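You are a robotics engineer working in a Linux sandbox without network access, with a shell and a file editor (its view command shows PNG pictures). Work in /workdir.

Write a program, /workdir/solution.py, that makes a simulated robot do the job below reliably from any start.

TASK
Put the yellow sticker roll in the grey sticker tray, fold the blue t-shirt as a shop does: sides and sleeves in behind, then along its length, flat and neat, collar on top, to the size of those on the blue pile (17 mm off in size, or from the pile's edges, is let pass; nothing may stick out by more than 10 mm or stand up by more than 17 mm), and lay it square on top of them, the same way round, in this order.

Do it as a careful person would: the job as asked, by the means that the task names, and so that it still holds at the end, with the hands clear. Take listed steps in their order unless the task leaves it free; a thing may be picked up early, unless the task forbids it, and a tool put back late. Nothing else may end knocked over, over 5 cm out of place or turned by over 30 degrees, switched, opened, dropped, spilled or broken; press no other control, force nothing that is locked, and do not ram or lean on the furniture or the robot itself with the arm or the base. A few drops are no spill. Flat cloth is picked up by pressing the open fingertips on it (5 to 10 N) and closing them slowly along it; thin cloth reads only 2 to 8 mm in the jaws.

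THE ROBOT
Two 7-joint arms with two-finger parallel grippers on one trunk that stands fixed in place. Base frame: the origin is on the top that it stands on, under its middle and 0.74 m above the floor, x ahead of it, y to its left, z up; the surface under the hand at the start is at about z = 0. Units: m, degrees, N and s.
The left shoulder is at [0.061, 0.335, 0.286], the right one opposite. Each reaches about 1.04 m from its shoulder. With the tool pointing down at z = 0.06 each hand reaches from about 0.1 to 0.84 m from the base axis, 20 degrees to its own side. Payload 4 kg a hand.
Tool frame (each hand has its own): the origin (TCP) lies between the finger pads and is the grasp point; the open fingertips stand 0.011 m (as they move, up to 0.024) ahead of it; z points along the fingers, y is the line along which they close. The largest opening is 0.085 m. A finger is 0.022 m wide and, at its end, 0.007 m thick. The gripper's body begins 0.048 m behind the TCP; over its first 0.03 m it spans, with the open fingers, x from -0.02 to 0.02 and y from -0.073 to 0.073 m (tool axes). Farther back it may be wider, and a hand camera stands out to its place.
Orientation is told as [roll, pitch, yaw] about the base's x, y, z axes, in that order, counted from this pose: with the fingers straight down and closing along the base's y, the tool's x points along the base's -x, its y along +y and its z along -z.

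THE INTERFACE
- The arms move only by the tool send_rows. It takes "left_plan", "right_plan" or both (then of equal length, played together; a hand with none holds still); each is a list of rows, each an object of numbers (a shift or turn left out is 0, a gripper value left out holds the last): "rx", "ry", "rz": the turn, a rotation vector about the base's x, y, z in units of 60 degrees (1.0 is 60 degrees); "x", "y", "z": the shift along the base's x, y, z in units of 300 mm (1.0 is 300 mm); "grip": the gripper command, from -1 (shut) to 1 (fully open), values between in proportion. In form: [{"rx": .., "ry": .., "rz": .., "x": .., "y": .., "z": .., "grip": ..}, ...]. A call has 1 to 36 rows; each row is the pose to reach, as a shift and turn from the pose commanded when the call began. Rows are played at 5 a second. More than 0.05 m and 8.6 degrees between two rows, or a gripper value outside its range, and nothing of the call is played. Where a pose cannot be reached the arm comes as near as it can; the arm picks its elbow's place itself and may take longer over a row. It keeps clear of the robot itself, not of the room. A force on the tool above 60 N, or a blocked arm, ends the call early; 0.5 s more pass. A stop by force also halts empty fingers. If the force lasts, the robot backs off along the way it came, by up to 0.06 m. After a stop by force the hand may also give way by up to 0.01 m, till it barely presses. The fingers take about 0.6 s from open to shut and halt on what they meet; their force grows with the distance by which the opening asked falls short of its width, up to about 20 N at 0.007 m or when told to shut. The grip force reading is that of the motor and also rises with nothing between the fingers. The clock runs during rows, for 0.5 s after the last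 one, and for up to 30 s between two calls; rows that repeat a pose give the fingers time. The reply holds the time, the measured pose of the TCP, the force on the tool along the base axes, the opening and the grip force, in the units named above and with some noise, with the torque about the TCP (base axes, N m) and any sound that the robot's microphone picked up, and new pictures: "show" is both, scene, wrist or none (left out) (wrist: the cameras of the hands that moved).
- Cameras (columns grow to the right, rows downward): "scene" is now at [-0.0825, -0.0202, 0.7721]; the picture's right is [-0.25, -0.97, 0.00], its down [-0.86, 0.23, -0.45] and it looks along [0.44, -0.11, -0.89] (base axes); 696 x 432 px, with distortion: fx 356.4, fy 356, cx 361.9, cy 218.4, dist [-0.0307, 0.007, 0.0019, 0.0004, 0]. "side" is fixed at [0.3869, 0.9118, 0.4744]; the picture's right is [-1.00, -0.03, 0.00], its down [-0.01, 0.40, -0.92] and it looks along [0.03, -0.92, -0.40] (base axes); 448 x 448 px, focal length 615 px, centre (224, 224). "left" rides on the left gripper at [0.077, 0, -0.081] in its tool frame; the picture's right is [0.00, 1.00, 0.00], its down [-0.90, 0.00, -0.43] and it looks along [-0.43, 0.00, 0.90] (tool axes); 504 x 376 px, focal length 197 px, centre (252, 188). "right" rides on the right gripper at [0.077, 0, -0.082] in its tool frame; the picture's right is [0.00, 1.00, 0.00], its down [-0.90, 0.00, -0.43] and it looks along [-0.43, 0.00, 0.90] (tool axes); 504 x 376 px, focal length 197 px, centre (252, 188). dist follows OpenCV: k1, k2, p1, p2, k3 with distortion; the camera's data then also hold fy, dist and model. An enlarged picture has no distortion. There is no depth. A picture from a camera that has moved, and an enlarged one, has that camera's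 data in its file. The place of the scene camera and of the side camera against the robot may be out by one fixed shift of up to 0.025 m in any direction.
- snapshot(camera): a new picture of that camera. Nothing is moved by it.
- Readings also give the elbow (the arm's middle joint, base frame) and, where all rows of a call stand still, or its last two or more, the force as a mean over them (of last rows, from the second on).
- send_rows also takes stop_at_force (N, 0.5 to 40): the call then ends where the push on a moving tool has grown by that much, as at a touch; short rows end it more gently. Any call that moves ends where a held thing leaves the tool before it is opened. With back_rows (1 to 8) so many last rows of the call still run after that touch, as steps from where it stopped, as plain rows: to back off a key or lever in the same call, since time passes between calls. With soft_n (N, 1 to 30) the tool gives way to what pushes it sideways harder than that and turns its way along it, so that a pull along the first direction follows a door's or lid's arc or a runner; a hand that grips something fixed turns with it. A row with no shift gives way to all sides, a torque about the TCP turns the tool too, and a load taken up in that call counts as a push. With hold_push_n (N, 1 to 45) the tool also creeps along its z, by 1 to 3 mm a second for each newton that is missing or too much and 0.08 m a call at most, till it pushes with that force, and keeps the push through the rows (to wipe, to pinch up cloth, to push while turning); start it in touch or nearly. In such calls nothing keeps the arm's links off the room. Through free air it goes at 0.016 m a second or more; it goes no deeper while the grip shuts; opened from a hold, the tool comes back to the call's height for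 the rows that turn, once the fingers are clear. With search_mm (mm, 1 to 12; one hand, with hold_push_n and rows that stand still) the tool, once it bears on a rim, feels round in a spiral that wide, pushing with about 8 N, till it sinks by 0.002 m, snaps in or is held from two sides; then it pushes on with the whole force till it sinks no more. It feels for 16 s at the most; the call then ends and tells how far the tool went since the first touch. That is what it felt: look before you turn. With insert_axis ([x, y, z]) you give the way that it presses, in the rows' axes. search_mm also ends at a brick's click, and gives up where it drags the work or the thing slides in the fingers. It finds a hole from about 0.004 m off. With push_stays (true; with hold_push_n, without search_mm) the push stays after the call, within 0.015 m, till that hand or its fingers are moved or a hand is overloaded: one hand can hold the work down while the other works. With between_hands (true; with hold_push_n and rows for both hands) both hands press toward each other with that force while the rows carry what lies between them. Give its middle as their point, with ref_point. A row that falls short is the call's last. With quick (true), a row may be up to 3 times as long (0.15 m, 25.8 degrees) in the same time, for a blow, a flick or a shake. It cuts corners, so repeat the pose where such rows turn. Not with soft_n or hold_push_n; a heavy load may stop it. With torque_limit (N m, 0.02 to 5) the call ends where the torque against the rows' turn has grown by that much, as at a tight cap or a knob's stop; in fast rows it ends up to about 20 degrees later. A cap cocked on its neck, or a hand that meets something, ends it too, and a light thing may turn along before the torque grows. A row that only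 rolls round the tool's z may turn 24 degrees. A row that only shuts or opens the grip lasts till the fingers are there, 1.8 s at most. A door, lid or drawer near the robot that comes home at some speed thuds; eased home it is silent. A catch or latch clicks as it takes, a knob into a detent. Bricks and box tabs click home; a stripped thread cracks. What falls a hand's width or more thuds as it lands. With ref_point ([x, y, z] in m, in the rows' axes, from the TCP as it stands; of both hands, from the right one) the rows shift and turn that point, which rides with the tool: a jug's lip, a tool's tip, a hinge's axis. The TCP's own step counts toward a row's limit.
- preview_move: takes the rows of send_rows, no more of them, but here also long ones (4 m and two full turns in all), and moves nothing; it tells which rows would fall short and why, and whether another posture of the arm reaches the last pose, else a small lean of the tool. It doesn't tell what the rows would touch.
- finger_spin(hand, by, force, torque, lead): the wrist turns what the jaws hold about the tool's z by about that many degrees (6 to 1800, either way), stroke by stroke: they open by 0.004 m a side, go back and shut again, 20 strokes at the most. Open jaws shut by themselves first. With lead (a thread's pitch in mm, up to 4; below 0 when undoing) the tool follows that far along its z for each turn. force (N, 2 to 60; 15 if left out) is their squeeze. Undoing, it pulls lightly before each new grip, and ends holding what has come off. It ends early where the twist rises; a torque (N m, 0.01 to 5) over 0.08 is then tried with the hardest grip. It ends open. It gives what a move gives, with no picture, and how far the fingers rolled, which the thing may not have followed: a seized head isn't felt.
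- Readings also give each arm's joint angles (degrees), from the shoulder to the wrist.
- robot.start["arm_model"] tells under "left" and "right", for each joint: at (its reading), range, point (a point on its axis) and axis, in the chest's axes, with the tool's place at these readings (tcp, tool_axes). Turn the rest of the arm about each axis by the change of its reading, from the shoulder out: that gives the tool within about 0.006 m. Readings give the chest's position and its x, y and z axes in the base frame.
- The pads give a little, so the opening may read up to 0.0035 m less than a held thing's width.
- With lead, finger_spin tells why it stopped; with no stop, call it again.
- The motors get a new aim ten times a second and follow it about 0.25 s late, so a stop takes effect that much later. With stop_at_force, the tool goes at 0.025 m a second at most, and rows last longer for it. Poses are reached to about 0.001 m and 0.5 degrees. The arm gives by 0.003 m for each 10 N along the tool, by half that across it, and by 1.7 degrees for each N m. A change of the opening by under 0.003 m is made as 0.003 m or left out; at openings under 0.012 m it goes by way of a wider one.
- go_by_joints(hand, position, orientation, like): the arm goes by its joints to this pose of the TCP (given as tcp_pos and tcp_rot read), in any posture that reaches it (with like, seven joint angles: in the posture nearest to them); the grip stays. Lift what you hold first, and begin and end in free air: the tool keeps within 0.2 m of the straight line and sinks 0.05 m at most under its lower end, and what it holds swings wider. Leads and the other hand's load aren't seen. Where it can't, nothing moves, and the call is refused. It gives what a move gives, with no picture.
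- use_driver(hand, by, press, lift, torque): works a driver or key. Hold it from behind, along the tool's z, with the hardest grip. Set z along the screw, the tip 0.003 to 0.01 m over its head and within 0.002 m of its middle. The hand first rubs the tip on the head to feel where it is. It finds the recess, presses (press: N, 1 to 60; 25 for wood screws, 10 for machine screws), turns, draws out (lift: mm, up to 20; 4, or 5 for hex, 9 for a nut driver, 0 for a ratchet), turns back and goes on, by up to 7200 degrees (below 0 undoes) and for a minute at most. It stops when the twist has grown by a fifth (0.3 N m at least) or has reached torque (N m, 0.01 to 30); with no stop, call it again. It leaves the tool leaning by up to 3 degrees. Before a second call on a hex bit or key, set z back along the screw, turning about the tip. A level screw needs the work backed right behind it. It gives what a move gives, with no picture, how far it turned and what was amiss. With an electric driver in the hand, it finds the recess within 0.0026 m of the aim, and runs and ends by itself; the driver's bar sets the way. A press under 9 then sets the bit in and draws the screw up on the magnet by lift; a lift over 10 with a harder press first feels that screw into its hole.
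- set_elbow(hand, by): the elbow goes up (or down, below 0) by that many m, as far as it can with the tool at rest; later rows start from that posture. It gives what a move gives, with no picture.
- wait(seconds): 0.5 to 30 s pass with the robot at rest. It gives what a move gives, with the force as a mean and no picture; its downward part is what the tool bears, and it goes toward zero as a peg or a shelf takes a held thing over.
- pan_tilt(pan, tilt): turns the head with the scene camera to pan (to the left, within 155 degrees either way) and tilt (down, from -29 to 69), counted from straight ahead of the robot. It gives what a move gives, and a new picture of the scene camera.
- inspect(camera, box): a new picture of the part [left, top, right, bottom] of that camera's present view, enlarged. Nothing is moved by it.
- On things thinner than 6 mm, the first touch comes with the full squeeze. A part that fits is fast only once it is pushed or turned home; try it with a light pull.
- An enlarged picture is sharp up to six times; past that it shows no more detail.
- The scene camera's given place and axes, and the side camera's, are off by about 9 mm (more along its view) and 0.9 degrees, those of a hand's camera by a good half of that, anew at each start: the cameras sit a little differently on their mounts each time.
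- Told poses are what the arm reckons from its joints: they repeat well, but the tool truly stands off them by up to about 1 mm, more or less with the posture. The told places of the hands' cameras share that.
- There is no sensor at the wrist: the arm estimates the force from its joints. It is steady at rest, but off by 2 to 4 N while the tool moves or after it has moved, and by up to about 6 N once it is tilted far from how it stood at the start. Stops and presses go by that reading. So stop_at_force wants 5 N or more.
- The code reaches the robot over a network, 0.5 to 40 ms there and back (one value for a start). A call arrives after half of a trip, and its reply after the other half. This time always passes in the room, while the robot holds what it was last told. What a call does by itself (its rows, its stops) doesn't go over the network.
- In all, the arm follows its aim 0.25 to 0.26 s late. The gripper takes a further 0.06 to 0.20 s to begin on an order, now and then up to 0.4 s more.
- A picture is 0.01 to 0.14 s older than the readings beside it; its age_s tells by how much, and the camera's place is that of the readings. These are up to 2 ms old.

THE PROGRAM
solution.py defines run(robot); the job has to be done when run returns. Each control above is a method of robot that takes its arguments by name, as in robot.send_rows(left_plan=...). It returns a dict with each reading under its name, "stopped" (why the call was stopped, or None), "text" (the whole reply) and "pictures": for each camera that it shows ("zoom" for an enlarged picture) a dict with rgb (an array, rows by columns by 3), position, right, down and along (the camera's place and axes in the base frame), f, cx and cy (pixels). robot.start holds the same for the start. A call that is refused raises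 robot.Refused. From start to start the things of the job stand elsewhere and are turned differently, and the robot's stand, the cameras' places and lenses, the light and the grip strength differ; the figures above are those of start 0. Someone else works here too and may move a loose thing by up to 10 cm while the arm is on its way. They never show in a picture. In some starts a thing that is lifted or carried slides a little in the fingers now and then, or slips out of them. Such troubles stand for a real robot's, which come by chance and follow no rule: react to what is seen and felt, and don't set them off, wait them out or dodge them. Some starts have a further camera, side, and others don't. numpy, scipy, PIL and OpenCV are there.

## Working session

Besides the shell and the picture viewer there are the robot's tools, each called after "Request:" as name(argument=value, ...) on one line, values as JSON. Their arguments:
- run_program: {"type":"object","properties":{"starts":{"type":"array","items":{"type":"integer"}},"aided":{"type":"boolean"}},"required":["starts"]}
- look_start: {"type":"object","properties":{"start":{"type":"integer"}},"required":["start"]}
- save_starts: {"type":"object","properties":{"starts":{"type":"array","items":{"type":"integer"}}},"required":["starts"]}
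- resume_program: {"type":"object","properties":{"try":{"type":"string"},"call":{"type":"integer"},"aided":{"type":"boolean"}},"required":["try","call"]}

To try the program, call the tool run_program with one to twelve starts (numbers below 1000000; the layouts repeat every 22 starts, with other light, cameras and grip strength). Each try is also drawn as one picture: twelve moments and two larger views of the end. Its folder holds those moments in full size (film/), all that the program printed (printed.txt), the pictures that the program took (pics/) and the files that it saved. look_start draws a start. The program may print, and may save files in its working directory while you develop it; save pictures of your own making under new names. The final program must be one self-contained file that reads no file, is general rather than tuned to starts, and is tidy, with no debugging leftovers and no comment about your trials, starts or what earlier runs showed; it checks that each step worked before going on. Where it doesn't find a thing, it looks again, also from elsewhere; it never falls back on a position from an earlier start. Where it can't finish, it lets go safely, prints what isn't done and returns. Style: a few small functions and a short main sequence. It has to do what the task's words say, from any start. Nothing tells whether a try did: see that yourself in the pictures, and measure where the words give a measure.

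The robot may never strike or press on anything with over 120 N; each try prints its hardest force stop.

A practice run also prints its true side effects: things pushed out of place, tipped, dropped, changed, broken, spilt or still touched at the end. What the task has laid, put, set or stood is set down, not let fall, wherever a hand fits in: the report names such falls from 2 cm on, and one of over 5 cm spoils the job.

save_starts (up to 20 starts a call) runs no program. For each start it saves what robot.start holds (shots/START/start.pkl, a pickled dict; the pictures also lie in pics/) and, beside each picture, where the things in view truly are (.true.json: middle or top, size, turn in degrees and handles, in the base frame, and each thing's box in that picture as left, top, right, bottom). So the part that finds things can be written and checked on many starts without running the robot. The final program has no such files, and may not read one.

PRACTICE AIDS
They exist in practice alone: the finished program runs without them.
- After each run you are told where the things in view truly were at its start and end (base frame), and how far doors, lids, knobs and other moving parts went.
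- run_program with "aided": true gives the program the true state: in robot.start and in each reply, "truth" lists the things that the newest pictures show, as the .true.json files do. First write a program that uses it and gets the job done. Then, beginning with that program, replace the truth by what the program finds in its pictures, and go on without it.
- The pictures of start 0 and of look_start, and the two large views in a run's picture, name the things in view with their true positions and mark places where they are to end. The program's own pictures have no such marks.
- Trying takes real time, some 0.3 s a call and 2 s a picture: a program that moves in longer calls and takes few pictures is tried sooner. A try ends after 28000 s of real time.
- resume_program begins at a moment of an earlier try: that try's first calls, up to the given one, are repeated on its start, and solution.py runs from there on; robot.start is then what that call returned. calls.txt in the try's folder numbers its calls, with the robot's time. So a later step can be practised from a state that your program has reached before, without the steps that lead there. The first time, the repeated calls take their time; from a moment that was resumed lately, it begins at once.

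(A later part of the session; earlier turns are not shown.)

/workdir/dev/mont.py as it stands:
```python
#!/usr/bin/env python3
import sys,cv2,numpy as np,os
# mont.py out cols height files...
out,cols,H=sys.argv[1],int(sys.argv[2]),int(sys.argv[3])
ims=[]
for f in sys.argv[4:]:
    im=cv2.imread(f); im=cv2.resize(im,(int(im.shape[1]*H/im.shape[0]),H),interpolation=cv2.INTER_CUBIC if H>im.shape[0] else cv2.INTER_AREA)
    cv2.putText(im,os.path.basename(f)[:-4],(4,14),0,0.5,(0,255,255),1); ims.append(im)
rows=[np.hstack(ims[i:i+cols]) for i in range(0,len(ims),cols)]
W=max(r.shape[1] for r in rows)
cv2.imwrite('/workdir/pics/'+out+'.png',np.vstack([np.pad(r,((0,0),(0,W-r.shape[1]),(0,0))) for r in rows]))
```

Request:
run_program(starts=[0,2,3,5,7,8], aided=true)

```text
start 0: the program ran to its end; ended at 96 s after 61 calls; force stops 0; side effects: none; picture: runs/008_start0/film.png
truly, at the start (base frame, m): yellow sticker roll middle [0.539, 0.252, 0.054], turned 94.0 degrees; day tray top [0.266, 0.289, 0.004], turned 103.0 degrees; blue t-shirt middle [0.389, -0.1, 0.002], its own corners (two of the hem, then the upper outer ends) [[0.62, 0.067, 0.002], [0.62, -0.266, 0.002], [0.274, -0.352, 0.003], [0.274, 0.152, 0.003]], the middle of its top edge [0.186, -0.1, 0.002], 100% lying open; folded blue t-shirt middle [0.513, 0.246, 0.031], turned 95.0 degrees; folded blue t-shirt middle [0.511, 0.251, 0.01], turned 93.0 degrees; pliers middle [0.27, 0.588, 0.068], turned 170.0 degrees; grey sticker tray middle [0.266, 0.289, 0.011], turned 103.0 degrees
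truly, at the end (base frame, m): yellow sticker roll middle [0.266, 0.289, 0.016], turned 92.0 degrees; day tray top [0.266, 0.289, 0.004], turned 103.0 degrees; blue t-shirt middle [0.517, 0.244, 0.062], its own corners (two of the hem, then the upper outer ends) [[0.448, 0.203, 0.044], [0.453, 0.251, 0.043], [0.454, 0.192, 0.058], [0.46, 0.286, 0.057]], the middle of its top edge [0.423, 0.231, 0.043], 24% lying open; folded blue t-shirt middle [0.513, 0.246, 0.031], turned 95.0 degrees; folded blue t-shirt middle [0.511, 0.251, 0.01], turned 93.0 degrees; pliers middle [0.27, 0.588, 0.068], turned 170.0 degrees; grey sticker tray middle [0.266, 0.289, 0.011], turned 103.0 degrees; steel parts dish middle [0.29, 0.74, 0.081], turned 90.0 degrees
variant ('left', 'right') 0 0.04
pinch 0.0021 0.004
pinch 0.0023 0.004
pinch [0.0053, 0.0032]
grasp 0.0067
400.951452255249

start 2: the program ran to its end; ended at 102 s after 63 calls; force stops 0; side effects: none; picture: runs/008_start2/film.png
truly, at the start (base frame, m): yellow sticker roll middle [0.531, 0.292, 0.054], turned 93.0 degrees; day tray top [0.185, 0.23, 0.004], turned 97.0 degrees; blue t-shirt middle [0.363, -0.133, 0.002], its own corners (two of the hem, then the upper outer ends) [[0.591, 0.038, 0.002], [0.598, -0.295, 0.002], [0.253, -0.388, 0.003], [0.243, 0.117, 0.003]], the middle of its top edge [0.16, -0.137, 0.002], 100% lying open; folded blue t-shirt middle [0.505, 0.285, 0.031], turned 94.0 degrees; folded blue t-shirt middle [0.503, 0.292, 0.01], turned 91.0 degrees; grey sticker tray middle [0.185, 0.23, 0.011], turned 97.0 degrees; pliers middle [0.27, 0.588, 0.068], turned 170.0 degrees
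truly, at the end (base frame, m): yellow sticker roll middle [0.185, 0.231, 0.016], turned 59.0 degrees; day tray top [0.185, 0.23, 0.004], turned 97.0 degrees; blue t-shirt middle [0.505, 0.288, 0.06], its own corners (two of the hem, then the upper outer ends) [[0.431, 0.174, 0.033], [0.417, 0.334, 0.043], [0.46, 0.236, 0.055], [0.448, 0.321, 0.051]], the middle of its top edge [0.407, 0.288, 0.046], 26% lying open; folded blue t-shirt middle [0.505, 0.285, 0.031], turned 94.0 degrees; folded blue t-shirt middle [0.503, 0.292, 0.01], turned 91.0 degrees; pliers middle [0.27, 0.588, 0.068], turned 170.0 degrees; steel parts dish middle [0.29, 0.74, 0.081], turned 90.0 degrees
variant ('left',) 0 0.04
pinch 0.0024 0.0046
pinch 0.0018 0.0035
pinch [0.0028]
grasp 0.0077
400.2448425292969

start 3: the program ran to its end; ended at 101 s after 62 calls; force stops 0; side effects: none; picture: runs/008_start3/film.png
truly, at the start (base frame, m): yellow sticker roll middle [0.532, 0.219, 0.054], turned 94.0 degrees; day tray top [0.222, 0.251, 0.004], turned 120.0 degrees; blue t-shirt middle [0.362, -0.177, 0.002], its own corners (two of the hem, then the upper outer ends) [[0.601, -0.021, 0.002], [0.585, -0.354, 0.002], [0.235, -0.423, 0.003], [0.259, 0.081, 0.003]], the middle of its top edge [0.159, -0.167, 0.002], 100% lying open; folded blue t-shirt middle [0.506, 0.212, 0.031], turned 95.0 degrees; folded blue t-shirt middle [0.504, 0.217, 0.01], turned 93.0 degrees; pliers middle [0.27, 0.538, 0.068], turned 170.0 degrees; grey sticker tray middle [0.222, 0.251, 0.011], turned 120.0 degrees
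truly, at the end (base frame, m): yellow sticker roll middle [0.223, 0.252, 0.016], turned 79.0 degrees; day tray top [0.222, 0.251, 0.004], turned 120.0 degrees; blue t-shirt middle [0.494, 0.207, 0.061], its own corners (two of the hem, then the upper outer ends) [[0.434, 0.181, 0.048], [0.408, 0.299, 0.036], [0.365, 0.191, 0.048], [0.436, 0.223, 0.046]], the middle of its top edge [0.402, 0.211, 0.065], 28% lying open; folded blue t-shirt middle [0.506, 0.212, 0.031], turned 95.0 degrees; folded blue t-shirt middle [0.504, 0.217, 0.01], turned 93.0 degrees; pliers middle [0.27, 0.538, 0.068], turned 170.0 degrees; steel parts dish middle [0.29, 0.69, 0.081], turned 90.0 degrees; grey sticker tray middle [0.222, 0.251, 0.011], turned 120.0 degrees
variant ('left', 'right') 0.15 0.04
pinch 0.0026 0.0038
pinch 0.0026 0.0045
pinch [0.0048, 0.0035]
grasp 0.0083
388.43853521347046

start 5: the program ran to its end; ended at 100 s after 61 calls; force stops 0; side effects: none; picture: runs/008_start5/film.png
truly, at the start (base frame, m): yellow sticker roll middle [0.53, 0.257, 0.054], turned 87.0 degrees; day tray top [0.271, 0.249, 0.004], turned 77.0 degrees; blue t-shirt middle [0.377, -0.14, 0.002], its own corners (two of the hem, then the upper outer ends) [[0.623, 0.004, 0.002], [0.592, -0.327, 0.002], [0.239, -0.381, 0.003], [0.286, 0.122, 0.003]], the middle of its top edge [0.175, -0.122, 0.002], 100% lying open; folded blue t-shirt middle [0.504, 0.253, 0.031], turned 88.0 degrees; folded blue t-shirt middle [0.506, 0.264, 0.01], turned 86.0 degrees; grey sticker tray middle [0.271, 0.249, 0.011], turned 77.0 degrees; pliers middle [0.27, 0.588, 0.068], turned 170.0 degrees
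truly, at the end (base frame, m): yellow sticker roll middle [0.271, 0.249, 0.016], turned 75.0 degrees; day tray top [0.271, 0.249, 0.004], turned 77.0 degrees; blue t-shirt middle [0.5, 0.26, 0.06], its own corners (two of the hem, then the upper outer ends) [[0.404, 0.186, 0.069], [0.432, 0.298, 0.043], [0.367, 0.29, 0.051], [0.494, 0.272, 0.056]], the middle of its top edge [0.427, 0.243, 0.043], 26% lying open; folded blue t-shirt middle [0.504, 0.253, 0.031], turned 88.0 degrees; folded blue t-shirt middle [0.506, 0.264, 0.01], turned 86.0 degrees; pliers middle [0.27, 0.588, 0.068], turned 170.0 degrees; grey sticker tray middle [0.271, 0.249, 0.011], turned 77.0 degrees; steel parts dish middle [0.29, 0.74, 0.081], turned 90.0 degrees
variant ('left', 'right') 0 0.03
pinch 0.002 0.0036
pinch 0.002 0.0036
pinch [0.0044, 0.0032]
grasp 0.0076
405.4604787826538

start 7: the program ran to its end; ended at 97 s after 62 calls; force stops 0; side effects: none; picture: runs/008_start7/film.png
truly, at the start (base frame, m): yellow sticker roll middle [0.52, 0.192, 0.054], turned 79.0 degrees; day tray top [0.176, 0.225, 0.004], turned 82.0 degrees; blue t-shirt middle [0.38, -0.191, 0.002], its own corners (two of the hem, then the upper outer ends) [[0.629, -0.052, 0.002], [0.591, -0.383, 0.002], [0.238, -0.429, 0.003], [0.294, 0.072, 0.003]], the middle of its top edge [0.178, -0.169, 0.002], 100% lying open; folded blue t-shirt middle [0.493, 0.193, 0.031], turned 80.0 degrees; folded blue t-shirt middle [0.496, 0.205, 0.01], turned 77.0 degrees; grey sticker tray middle [0.176, 0.225, 0.011], turned 82.0 degrees
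truly, at the end (base frame, m): yellow sticker roll middle [0.176, 0.225, 0.016], turned 54.0 degrees; day tray top [0.176, 0.225, 0.004], turned 82.0 degrees; blue t-shirt middle [0.482, 0.195, 0.062], its own corners (two of the hem, then the upper outer ends) [[0.417, 0.159, 0.043], [0.451, 0.263, 0.043], [0.367, 0.262, 0.061], [0.408, 0.195, 0.043]], the middle of its top edge [0.397, 0.207, 0.043], 27% lying open; folded blue t-shirt middle [0.493, 0.193, 0.031], turned 80.0 degrees; folded blue t-shirt middle [0.496, 0.205, 0.01], turned 77.0 degrees; pliers middle [0.27, 0.538, 0.068], turned 170.0 degrees; steel parts dish middle [0.29, 0.69, 0.081], turned 90.0 degrees; grey sticker tray middle [0.176, 0.225, 0.011], turned 82.0 degrees
variant ('left', 'right') 0.15 0.03
pinch 0.0021 0.0039
pinch 0.0029 0.0044
pinch [0.0047, 0.0021]
grasp 0.0068
382.91455459594727

start 8: the program ran to its end; ended at 100 s after 63 calls; force stops 0; side effects: none; picture: runs/008_start8/film.png
truly, at the start (base frame, m): yellow sticker roll middle [0.523, 0.24, 0.054], turned 93.0 degrees; day tray top [0.195, 0.248, 0.004], turned 87.0 degrees; blue t-shirt middle [0.389, -0.192, 0.002], its own corners (two of the hem, then the upper outer ends) [[0.631, -0.042, 0.002], [0.609, -0.374, 0.002], [0.257, -0.436, 0.003], [0.291, 0.067, 0.003]], the middle of its top edge [0.187, -0.179, 0.002], 100% lying open; folded blue t-shirt middle [0.497, 0.234, 0.031], turned 94.0 degrees; folded blue t-shirt middle [0.496, 0.24, 0.01], turned 91.0 degrees; pliers middle [0.27, 0.538, 0.068], turned 170.0 degrees; grey sticker tray middle [0.195, 0.248, 0.011], turned 87.0 degrees
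truly, at the end (base frame, m): yellow sticker roll middle [0.195, 0.247, 0.016], turned 73.0 degrees; day tray top [0.195, 0.248, 0.004], turned 87.0 degrees; blue t-shirt middle [0.441, 0.203, 0.05], its own corners (two of the hem, then the upper outer ends) [[0.535, 0.266, 0.043], [0.564, 0.252, 0.046], [0.3, 0.183, 0.03], [0.437, 0.112, 0.003]], the middle of its top edge [0.346, 0.183, 0.006], 31% lying open; folded blue t-shirt middle [0.497, 0.234, 0.031], turned 94.0 degrees; folded blue t-shirt middle [0.495, 0.24, 0.01], turned 91.0 degrees; pliers middle [0.27, 0.538, 0.068], turned 170.0 degrees; steel parts dish middle [0.29, 0.69, 0.081], turned 90.0 degrees
variant ('left',) 0 0.03
pinch 0.0027 0.0035
pinch 0.0024 0.0035
pinch [0.0027]
grasp 0.0081
398.8802707195282
```

```bash
cd /workdir/runs; grep -h STOP 008*/log.txt | cut -c1-330 | sort | uniq | head; Z=($(ls 008_start0/pics/*zoom.png)); echo ${#Z[@]}; ../dev/mont.py b 4 290 ${Z[@]}; L=""; for s in 0 2 3 5 7 8; do Z=($(ls 008_start$s/pics/*zoom.png)); L="$L ${Z[3]}"; done;  ../dev/mont.py a 3 330 $L
```

```text
  STOP None 0.0242 ['left hand out of reach, approached as far as the arm can: row 2 (row 2: the arm would meet the other arm; short by 0.005 m and 0.0 degrees)', "left joints allow a turn about the tool's z of: [280.0, -20.0]", "right joints allow a turn about the tool's z of: [0.0, -240.0]"]
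  STOP None 0.0244 ['left hand out of reach, approached as far as the arm can: row 2 (row 2: the arm would meet the other arm; short by 0.005 m and 0.0 degrees)', "left joints allow a turn about the tool's z of: [280.0, 0.0]", "right joints allow a turn about the tool's z of: [0.0, -240.0]"]
  STOP None 0.0254 ['left hand out of reach, approached as far as the arm can: row 2 (row 2: the arm would meet the other arm; short by 0.006 m and 0.0 degrees)', "left joints allow a turn about the tool's z of: [280.0, -60.0]", "right joints allow a turn about the tool's z of: [0.0, -240.0]"]
  STOP None 0.0255 ['left hand out of reach, approached as far as the arm can: row 2 (row 2: the arm would meet the other arm; short by 0.005 m and 0.0 degrees)', "left joints allow a turn about the tool's z of: [280.0, -30.0]", "right joints allow a turn about the tool's z of: [0.0, -240.0]"]
  STOP None 0.0312 ['left hand out of reach, approached as far as the arm can: row 8 (row 8: the arm would meet the other arm; short by 0.032 m and 0.0 degrees)', "left joints allow a turn about the tool's z of: [280.0, -80.0]", "right joints allow a turn about the tool's z of: [10.0, -230.0]"]
  STOP None 0.0335 ['left hand out of reach, approached as far as the arm can: row 8 (row 8: the arm would meet the other arm; short by 0.033 m and 0.0 degrees)', "left joints allow a turn about the tool's z of: [280.0, -90.0]", "right joints allow a turn about the tool's z of: [10.0, -230.0]"]
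  STOP None 0.0352 ['left hand out of reach, approached as far as the arm can: row 8 (row 8: the arm would meet the other arm; short by 0.035 m and 0.0 degrees)', "left joints allow a turn about the tool's z of: [270.0, -130.0]", "right joints allow a turn about the tool's z of: [10.0, -230.0]"]
  STOP None 0.0358 ['left hand out of reach, approached as far as the arm can: row 8 (row 8: the arm would meet the other arm; short by 0.036 m and 0.0 degrees)', "left joints allow a turn about the tool's z of: [280.0, -100.0]", "right joints allow a turn about the tool's z of: [10.0, -230.0]"]
  STOP None 0.0371 ['left hand out of reach, approached as far as the arm can: row 8 (row 8: the arm would meet the other arm; short by 0.037 m and 0.0 degrees)', "left joints allow a turn about the tool's z of: [280.0, -130.0]", "right joints allow a turn about the tool's z of: [10.0, -240.0]"]
  STOP None 0.0378 ['left hand out of reach, approached as far as the arm can: row 8 (row 8: the arm would meet the other arm; short by 0.037 m and 0.0 degrees)', "left joints allow a turn about the tool's z of: [270.0, -130.0]", "right joints allow a turn about the tool's z of: [10.0, -230.0]"]
13
```

View /workdir/pics/b.png

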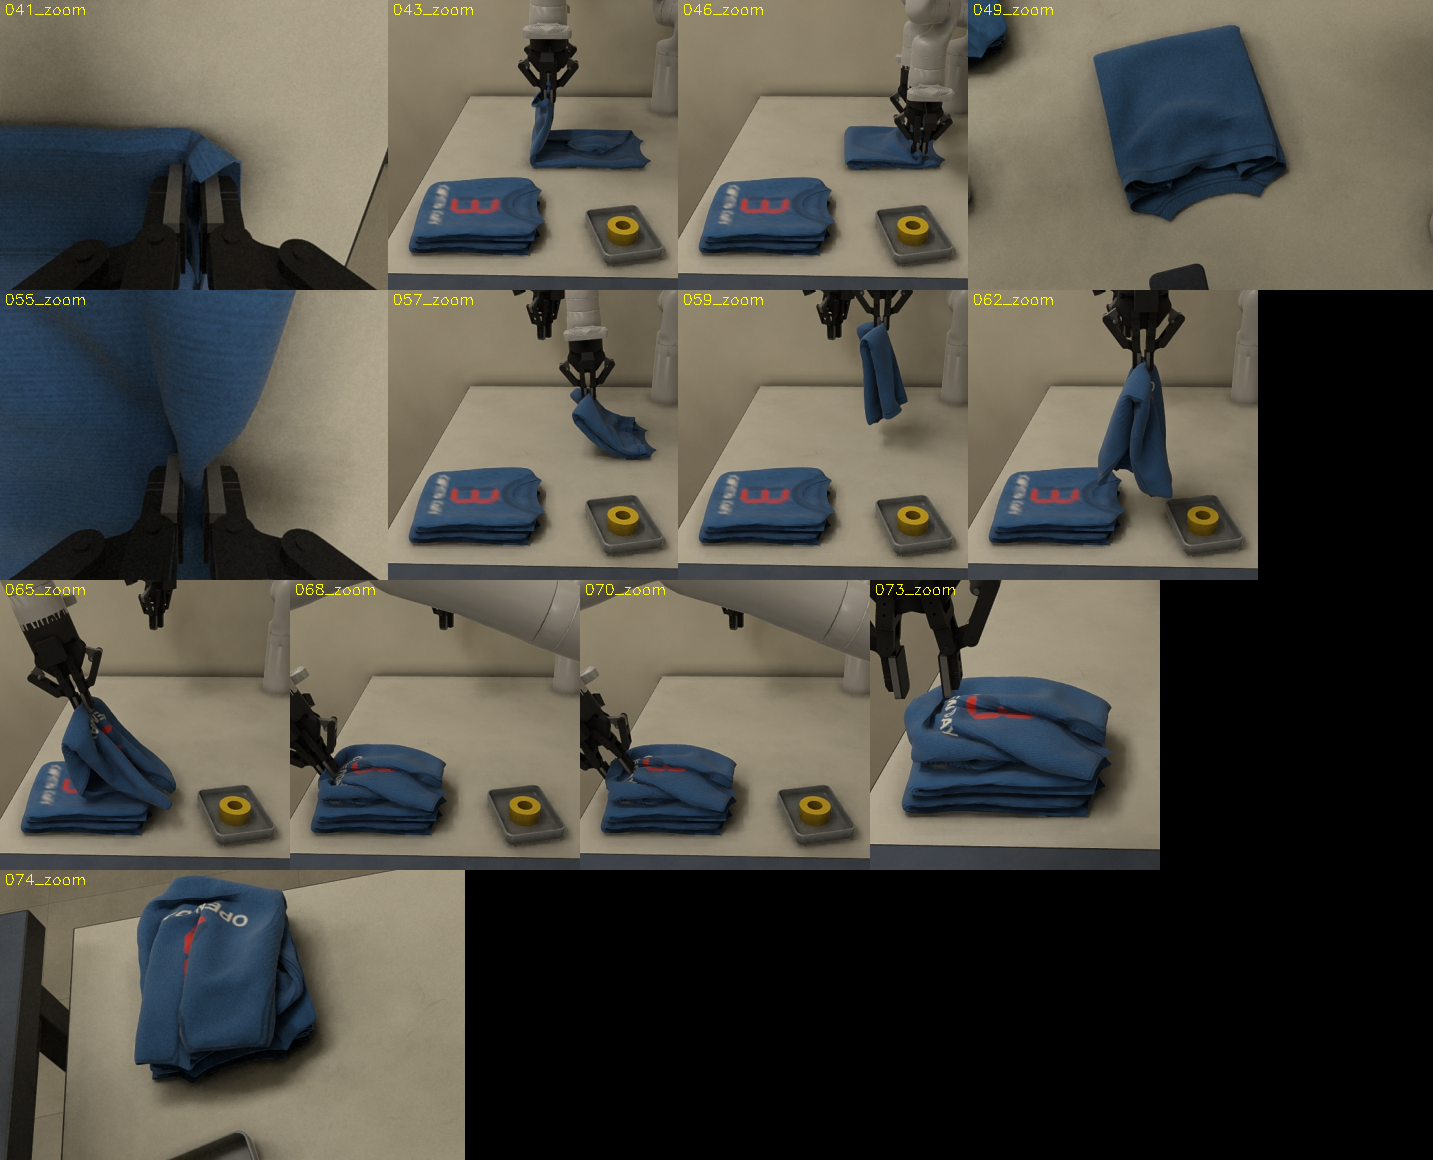

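View /workdir/pics/a.png

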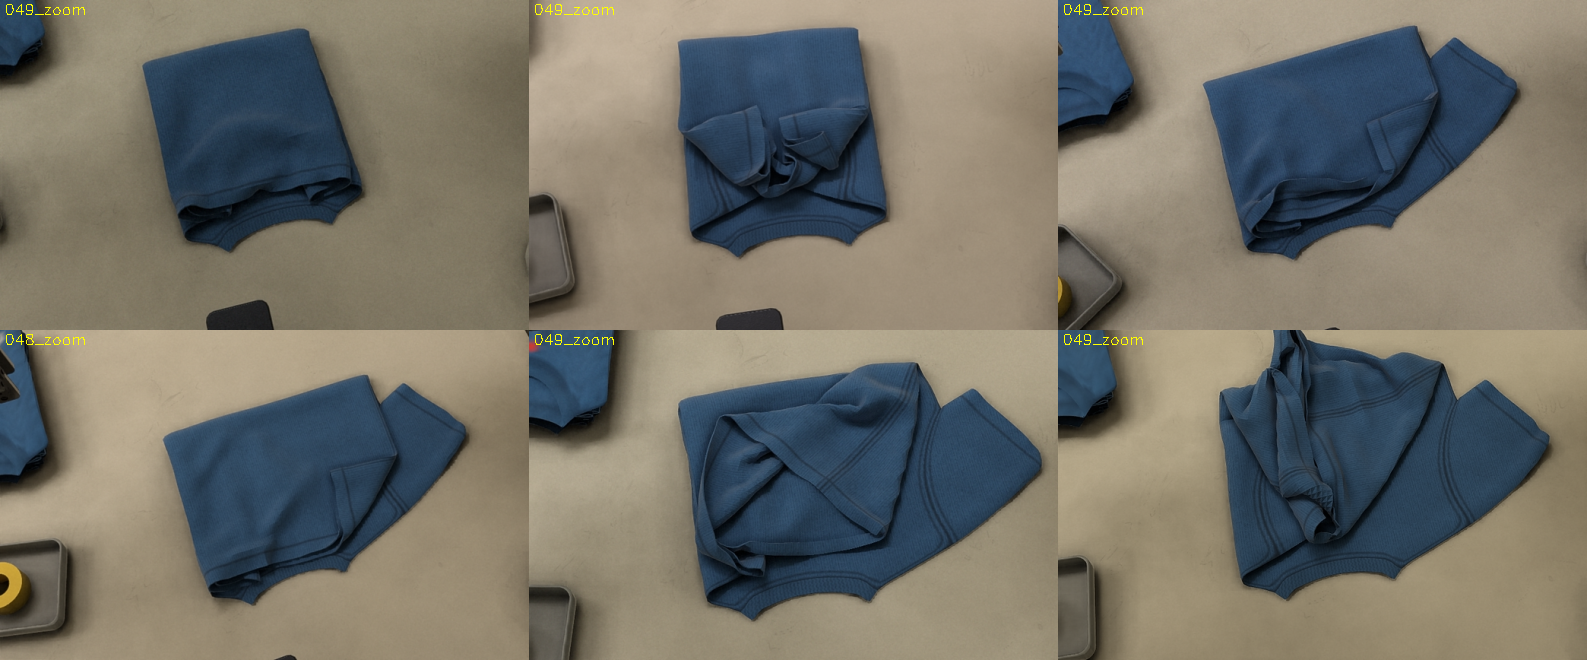

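```bash
cd /workdir; ls; ls dev runs; cat dev/lib.py; cat dev/steps.py; cat dev/e6.py
```

```text
__pycache__
dev
pics
runs
shots
solution.py
start0
dev:
e1.py
e2.py
e3.py
e4.py
e5.py
e6.py
lib.py
mk.sh
mont.py
steps.py
vis.py

runs:
002_start1
003_start0
004_start0
004_start2
005_start0
005_start1
005_start2
005_start4
005_start5
005_start6
006_start0
006_start1
006_start11
006_start2
006_start3
006_start6
006_start7
006_start8
007_start0
008_start0
008_start2
008_start3
008_start5
008_start7
008_start8
import time, pickle, json
import numpy as np, cv2
from scipy.spatial.transform import Rotation as Rot, Slerp

HANDS = ("left", "right")
DOWN = Rot.from_euler("y", 180, degrees=True)

def rpy(r=0, p=0, y=0):
    return Rot.from_euler("xyz", [r, p, y], degrees=True)

def grip_of(w):
    return float(np.clip(w / 0.085 * 2 - 1, -1, 1))

class Arms:
    def __init__(s, robot):
        s.robot = robot
        s.last = robot.start
        s.pos, s.rot, s.w = {}, {}, {}
        s.sync()
        for h in HANDS:
            s.w[h] = s.last[h + "_gripper_width"]
    def sync(s, hands=HANDS):
        for h in hands:
            s.pos[h] = np.array(s.last[h + "_tcp_pos"], float)
            s.rot[h] = rpy(*s.last[h + "_tcp_rot"])
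    def rows(s, h, poses):
        out = []
        for p, r, w in poses:
            d = (np.array(p) - s.pos[h]) / 0.3
            v = (r * s.rot[h].inv()).as_rotvec(degrees=True) / 60
            row = dict(zip(("x", "y", "z", "rx", "ry", "rz"), map(float, [*d, *v])))
            if w is not None:
                row["grip"] = grip_of(w)
            out.append(row)
        return out
    def play(s, plans, **kw):
        n = len(next(iter(plans.values())))
        for i in range(0, n, 36):
            part = {h: p[i:i + 36] for h, p in plans.items()}
            t = time.time()
            s.last = s.robot.send_rows(**{h + "_plan": s.rows(h, p) for h, p in part.items()}, **kw)
            for h, p in part.items():
                s.pos[h], s.rot[h] = np.array(p[-1][0], float), p[-1][1]
                if p[-1][2] is not None: s.w[h] = p[-1][2]
            err = max(np.linalg.norm(s.pos[h] - s.last[h + "_tcp_pos"]) for h in part)
            if s.last["stopped"] or "hold_push_n" in kw or err > 0.008:
                if s.last["stopped"] or "hold_push_n" not in kw: print("  STOP", s.last["stopped"], round(err, 4), [l for l in s.last["text"].split("\n") if not l.startswith(("left_","right_","time","chest","head"))])
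                s.sync(part)
                if s.last["stopped"]:
                    break
        return s.last
    def go(s, step=0.04, turn=8, n=1, kw={}, **goals):
        """goals: hand=(pos, rot, width); None keeps."""
        G = {}
        for h, g in goals.items():
            p, r, w = (list(g) + [None, None])[:3]
            p = s.pos[h] if p is None else np.array(p, float)
            r = s.rot[h] if r is None else r
            G[h] = p, r, w
            n = max(n, int(np.ceil(np.linalg.norm(p - s.pos[h]) / step)), int(np.ceil(np.degrees((r * s.rot[h].inv()).magnitude()) / turn)))
        plans = {}
        for h, (p, r, w) in G.items():
            v = (r * s.rot[h].inv()).as_rotvec()
            plans[h] = [(s.pos[h] + (p - s.pos[h]) * t, Rot.from_rotvec(v * t) * s.rot[h], None if w is None else s.w[h] + (w - s.w[h]) * t) for t in np.arange(1, n + 1) / n]
        return s.play(plans, **kw)
    def say(s, tag=""):
        L = s.last
        print(tag, "t=%.1f" % L["time"], *["%s p=%s r=%s F=%s w=%.4f g=%.1f" % (h[0], L[h + "_tcp_pos"], L[h + "_tcp_rot"], L[h + "_ft_force"], L[h + "_gripper_width"], L[h + "_gripper_force"]) for h in HANDS], sep="\n    " if False else " | ")

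def thing(reply, name):
    return [t for t in reply["truth"] if t["name"] == name] if isinstance(reply["truth"], list) else [t for t in reply["truth"]["things"] if t["name"] == name]

def save(pic, name):
    cv2.imwrite(name + ".png", pic["rgb"][..., ::-1])
    json.dump({k: (v.tolist() if hasattr(v, "tolist") else v) for k, v in pic.items() if k != "rgb"}, open(name + ".json", "w"))

def shirt_frame(reply):
    sh = thing(reply, "blue t-shirt")[0]
    c = np.array(sh["own_corners"])[:, :2]
    n = np.array(sh["neck"])[:2]
    u = (c[0] + c[1]) / 2 - n
    a = np.arctan2(u[1], u[0])
    return n, a

def place(n, a):
    u, v = np.array([np.cos(a), np.sin(a)]), np.array([-np.sin(a), np.cos(a)])
    return lambda U, V, z: np.array([*(n + U * u + V * v), z])

def tip(w):
    return 0.0242 - 0.057 * (1 - np.sqrt(1 - ((w / 2 - 0.005) / 0.057) ** 2))

def sh(r):
    t = thing(r, "blue t-shirt")
    if t: print("   shirt", {k: v for k, v in t[0].items() if k not in ("name", "box")})

def joints(A):
    print("   J", A.last["left_joint angles"], A.last["left_elbow"], A.last["right_joint angles"], A.last["right_elbow"])

NECKS = {0:(0.186,-0.1),1:(0.169,-0.143),2:(0.16,-0.137),3:(0.159,-0.167),4:(0.139,-0.145),5:(0.175,-0.122),6:(0.111,-0.159),7:(0.178,-0.169),8:(0.187,-0.179),9:(0.166,-0.19),10:(0.128,-0.175),11:(0.203,-0.175)}
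def which(n):
    return min(NECKS, key=lambda k: np.linalg.norm(np.array(NECKS[k]) - n))

def by_joints(A, h, p, yaw, like):
    A.last = A.robot.go_by_joints(hand=h, position=list(map(float, p)), orientation=[0, 0, yaw], like=like)
    A.sync([h]); 
    if A.last["stopped"]: print("  STOP joints", A.last["stopped"])

def home(A):
    by_joints(A, "left", [0.45, 0.28, 0.27], 180, [7, 20, 0, 88, 0, 72, -7])
    by_joints(A, "right", [0.45, -0.22, 0.27], 180, [15, 20, 0, 88, 0, 72, -15])

def px(pic, P):
    d = np.asarray(P, float) - pic["position"]; z = d @ pic["along"]
    return np.stack([pic["f"] * (d @ pic["right"]) / z + pic["cx"], pic["f"] * (d @ pic["down"]) / z + pic["cy"]], -1)

def zoom(robot, cam, c, r, pic=None):
    pic = pic or robot.start["pictures"][cam]
    q = px(pic, np.array(c) + np.array([[r,r,0],[r,-r,0],[-r,r,0],[-r,-r,0]]))
    H, W = pic["rgb"].shape[:2]
    b = [max(0,int(q[:,0].min())), max(0,int(q[:,1].min())), min(W,int(q[:,0].max())), min(H,int(q[:,1].max()))]
    try: return robot.inspect(camera=cam, box=b)
    except Exception as e: print("zoom", e)

def at_tip(p, r, w):
    """TCP pose that puts the middle of the fingertips at p"""
    return np.array(p) + r.apply([0, 0, tip(max(w or 0, 0.003))]), r, w

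import builtins
_log = open("log.txt", "w")
def print(*a, **k):
    builtins.print(*a, **k, file=_log, flush=True)
def out(*a):
    builtins.print(*a); print(*a)
W = 0.0945
def side_fold(A, n, a, s, m, w, fixed="inner", te=(15, 25), dbg=True):
    robot = A.robot; P = place(n, a); yaw = np.degrees(a)
    g = {"left": (0.102, 0.234, 0.026), "right": (0.395, 0.167 - m, w)}
    te = dict(zip(HANDS, te))
    R = lambda t: rpy(0,0,yaw)*rpy(s*t,0,0)*rpy(0,0,180)
    def pose(h, ww, dz):
        u, v, w0 = g[h]
        c = v + max(ww,0.004)/2 if fixed == "inner" or h == "left" else v + w0 - max(ww,0.004)/2
        return at_tip(P(u, s*c, dz), R(0), ww)
    A.go(**{h: pose(h,g[h][2],0.05) for h in HANDS}); A.say("above"); joints(A)
    A.go(**{h: pose(h,g[h][2],0.008) for h in HANDS})
    A.go(n=1, **{h: pose(h,g[h][2],0.0) for h in HANDS}); A.say("press")
    A.play({h: [pose(h,ww,0.0) for ww in [(2*g[h][2]+0.012)/3, (g[h][2]+0.024)/3, 0.012, 0]] for h in HANDS})
    A.say("pinch"); out("pinch", A.last["left_gripper_width"], A.last["right_gripper_width"])
    if dbg: robot.inspect(camera="right", box=[190,150,314,270])
    def arc(h, t):
        u, v, w0 = g[h]; L = v - W; vf = W - L + 0.006
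        v0 = v if fixed == "inner" or h == "left" else v + w0 - 0.004
        return at_tip(P(u, s*(v0 + (vf - v0)*t), 0.002 + 0.7*L*np.sin(np.pi*t) + 0.012*t), R(te[h]*t), None)
    A.play({h: [arc(h,t) for t in np.linspace(0,1,11)[1:]] for h in HANDS}); A.say("laid"); joints(A)
    if A.last["stopped"]: out("STOP", A.last["stopped"][:80])
    if dbg: robot.inspect(camera="right", box=[190,150,314,270])
    A.play({h: [(A.pos[h],A.rot[h],0.018), (A.pos[h]+A.rot[h].apply([0,0,0.02]),A.rot[h],0.018), (A.pos[h]+A.rot[h].apply([0,0,0.04]),A.rot[h],0.018)] for h in HANDS}, show="both"); A.say("free"); sh(A.last)

def drag(A, n, a, n2, a2, pts, z=0.001, w=0.04):
    def pose(h, t, dz):
        P = place(n + (n2-n)*t, a + (a2-a)*t)
        return at_tip(P(*pts[h], dz), rpy(0,0,180+np.degrees(a + (a2-a)*t)), w)
    A.go(**{h: pose(h,0,0.05) for h in HANDS}); A.go(**{h: pose(h,0,0.012) for h in HANDS})
    A.go(n=1, **{h: pose(h,0,z) for h in HANDS}); A.say("dragpress")
    N = int(np.linalg.norm(n2-n)/0.02)+2
    A.play({h: [pose(h,t,z) for t in np.linspace(0,1,N+1)[1:]] for h in HANDS}); A.say("dragged")
    A.go(n=2, kw=dict(show="both"), **{h: pose(h,1,0.06) for h in HANDS}); sh(A.last)

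def frame_from(reply, side):
    t = thing(reply, "blue t-shirt")[0]
    n = np.array(t["neck"][:2]); c = np.array(t["own_corners"][side][:2]) - n
    return n, np.arctan2(c[1], c[0]) - np.arctan2(0.1665*(1 if side==0 else -1), 0.434)


def sideview(robot, box=(0,110,400,400)):
    robot.inspect(camera="side", box=list(box))

def roll_step(A, r, t):
    r, t = np.array(r), np.array(t)
    sh_ = np.array([0.06, 0.33])
    az = lambda p: np.degrees(np.arctan2(*(p[:2]-sh_)[::-1]))
    lean = np.degrees(np.arcsin(np.clip((0.31-np.linalg.norm(t[:2]-sh_))/0.31, 0.1, 0.55)))
    R = lambda p: rpy(0,0,az(p))*rpy(0,lean,0)*rpy(0,0,180)
    g = R(r).apply([0,0,0.012])
    A.go(left=(r+g+[0,0,0.07], R(r), 0.08)); A.go(left=(r+g+[0,0,0.002],)); A.go(n=2, left=(None,None,0.03)); A.say("roll"); joints(A)
    A.go(left=(r+g+[0,0,0.06],)); g = R(t).apply([0,0,0.012])
    A.go(left=(t+g+[0,0,0.10], R(t))); A.go(left=(t+g+[0,0,0.0145],), step=0.03); A.say("put"); joints(A)
    A.go(left=(None,None,0.062)); A.go(left=(t+g+[0.03,0,0.12],))

def length_fold(A, n, a, hands, m=0.030, w=0.034, vv=0.062, lean=4, H=0.72, uf=0.040, pull=0.0):
    robot = A.robot; P = place(n, a); yaw = np.degrees(a)
    S = {"left": 1, "right": -1}
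    R = lambda h, t=0: rpy(0,0,yaw)*rpy(-S[h]*lean,0,0)*rpy(0,t,0)*rpy(0,0,-90*S[h] if len(hands)==2 else 90)
    u0 = 0.434 - m
    pose = lambda h, ww, dz: at_tip(P(u0 + max(ww,0.006)/2, S[h]*vv, dz), R(h), ww)
    if len(hands)==1: A.go(right=([0.42,-0.28,0.2], rpy(0,0,180)))
    A.go(**{h: at_tip(P(u0-0.03, S[h]*(vv+0.03), 0.10), R(h), w) for h in hands}); A.say("turned"); joints(A)
    A.go(**{h: pose(h,w,0.018) for h in hands})
    z = 0.003 if len(hands)==2 else 0.0
    A.go(n=1, **{h: pose(h,w,z) for h in hands}); A.say("press")
    A.play({h: [pose(h,ww,z) for ww in [*np.linspace(w,0.014,5)[1:], 0]] for h in hands})
    A.say("pinch"); out("pinch", [A.last[h+"_gripper_width"] for h in hands])
    robot.inspect(camera="left", box=[130,110,374,290])
    L = (u0 - uf)/2
    if pull:
        ts = np.linspace(0,0.5,11)[1:]
        A.play({h: [at_tip(P(u0 + (pull-L)*2*t, S[h]*vv, 0.004 + H*L*np.sin(np.pi*t)+0.02*t), R(h), None) for t in ts] for h in hands}, show="scene"); sh(A.last)
        P = place(np.array(thing(A.last,"blue t-shirt")[0]["neck"][:2]), a)
        p0 = {h: A.pos[h].copy() for h in hands}
    arc = lambda h, t: at_tip(P(u0 + (uf-u0)*t, S[h]*vv, 0.004 + H*L*np.sin(np.pi*t) + 0.02*t), R(h), None)
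    if not pull: A.play({h: [arc(h,t) for t in np.linspace(0,0.5,11)[1:]] for h in hands})
    else: A.go(**{h: arc(h,0.55) for h in hands})
    A.say("mid"); sideview(robot)
    A.play({h: [arc(h,t) for t in np.linspace(0.55,1,10)] for h in hands}); A.say("laid"); joints(A); sideview(robot)
    if A.last["stopped"]: out("STOP", A.last["stopped"][:80])
    A.play({h: [(A.pos[h]+A.rot[h].apply([0,0,d]),A.rot[h],0.024) for d in (0,0.02,0.05,0.08)] for h in hands}); A.say("free")

def carry(A, n, a, ufold, pc, pyaw, m=0.04, w=0.05, tilt=27):
    robot = A.robot; P = place(n, a); yaw = np.degrees(a)
    R = lambda y, t, s: rpy(0,0,y)*rpy(0,t,0)*rpy(0,0,s)
    def pose(ww, dz):
        t = np.degrees(np.arcsin(0.006/(max(ww,0.014)+0.007)))
        return at_tip(P(ufold - m + max(ww,0.012)/2, 0, dz), R(yaw, t, -90), ww)
    A.go(left=pose(w,0.09)); A.go(left=pose(w,0.012)); A.go(n=1, left=pose(w,0.002)); A.say("press"); joints(A)
    A.play({"left": [pose(ww,0.002) for ww in [*np.linspace(w,0.016,6)[1:], 0]]}); A.say("grasp"); out("grasp", A.last["left_gripper_width"])
    robot.inspect(camera="left", box=[130,110,374,290])
    Lh = 0.229 - m + 0.012
    A.go(step=0.02, left=at_tip(P(ufold-m-0.04,0,0.10), R(yaw,5,-90), None)); sideview(robot)
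    A.go(step=0.025, left=at_tip(P(ufold-m-0.04,0,Lh+0.06), R(yaw,0,-90), None), kw=dict(show="scene")); sideview(robot)
    Q = place(np.array(pc[:2]) - 0.1145*np.array([np.cos(np.radians(pyaw)), np.sin(np.radians(pyaw))]), np.radians(pyaw))
    p0, p1 = A.pos["left"], at_tip(Q(-0.03,0,Lh+0.06), R(0,0,0), None)[0]
    A.play({"left": [(p0+(p1-p0)*t, R(yaw+(pyaw-yaw)*t,0,-90-180*t), None) for t in np.linspace(0,1,25)[1:]]}); A.say("turned"); joints(A); sideview(robot)
    A.go(n=2,left=at_tip(Q(-0.03,0,Lh+0.028), R(pyaw,0,90), None))
    path = []
    for t in np.linspace(0,1,16)[1:]:
        f = np.pi/2*t
        path.append(at_tip(Q(-0.03 + (0.229-m+0.012+0.03)*np.sin(f)**1.15, 0, 0.058 + (Lh+0.028-0.058)*np.cos(f)**1.15 if t<1 else 0.058), R(pyaw,tilt*min(1,1.5*t),90), None))
    A.play({"left": path[:7]}); sideview(robot)
    A.play({"left": path[7:]}); A.say("laid"); joints(A); sideview(robot)
    A.go(n=2,left=(None,None,0.03)); sideview(robot)
    A.go(step=0.02, left=(A.pos["left"]+[0.005,0,0.06], R(pyaw,10,90)))
    A.go(left=(A.pos["left"]+[-0.08,0.2,0.1], R(pyaw,0,90)), kw=dict(show="both")); sh(A.last); sideview(robot,(0,230,260,420))
    zoom(robot,"scene",pc,0.16,A.last["pictures"]["scene"])
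def run(robot):
    A = Arms(robot); T0=time.time()
    n, a = shirt_frame(robot.start)
    k = which(n)
    hands, pull, mm = {0:(HANDS,0,0.04), 2:(("left",),0,0.04), 3:(HANDS,0.15,0.04), 5:(HANDS,0,0.03), 8:(("left",),0,0.03), 7:(HANDS,0.15,0.03)}[k]
    out("variant", hands, pull, mm)
    pile = max(thing(robot.start,"folded blue t-shirt"), key=lambda t: t["centre"][2])
    home(A)
    roll_step(A, thing(robot.start,"yellow sticker roll")[0]["centre"], thing(robot.start,"day tray")[0]["top"])
    side_fold(A, n, a, 1, 0.027, 0.03, te=(10,15), dbg=False)
    n, a = frame_from(A.last, 1)
    n2, a2 = np.array([0.175,-0.045]), 0.0
    drag(A, n, a, n2, a2, {"left": (0.09, 0.06), "right": (0.33, 0.05)}, z=0.002, w=0.02)
    n, a = frame_from(A.last, 1)
    side_fold(A, n, a, -1, 0.027, 0.03, te=(0,25), dbg=False)
    n = np.array(thing(A.last,"blue t-shirt")[0]["neck"][:2]) + [-0.001, 0.003]
    length_fold(A, n, 0.0, hands, pull=pull, vv=0.062 if len(hands)==2 else 0, lean=4 if len(hands)==2 else 0)
    A.go(left=([0.40,0.15,0.2],rpy(0,0,-90) if len(hands)==2 else rpy(0,0,170)), right=([0.42,-0.27,0.22],rpy(0,0,150)), kw=dict(show="both")); A.say(); joints(A); sh(A.last)
    n = np.array(thing(A.last,"blue t-shirt")[0]["neck"][:2])
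    zoom(robot,"scene",[n[0]+0.11,-0.045,0],0.16,A.last["pictures"]["scene"])
    if len(hands)==1: A.go(left=(None,rpy(0,0,-110)))
    carry(A, n, 0.0, 0.215, pile["centre"], pile["yaw"]-90, m=mm, w=mm+0.01)
    out(time.time()-T0)
```

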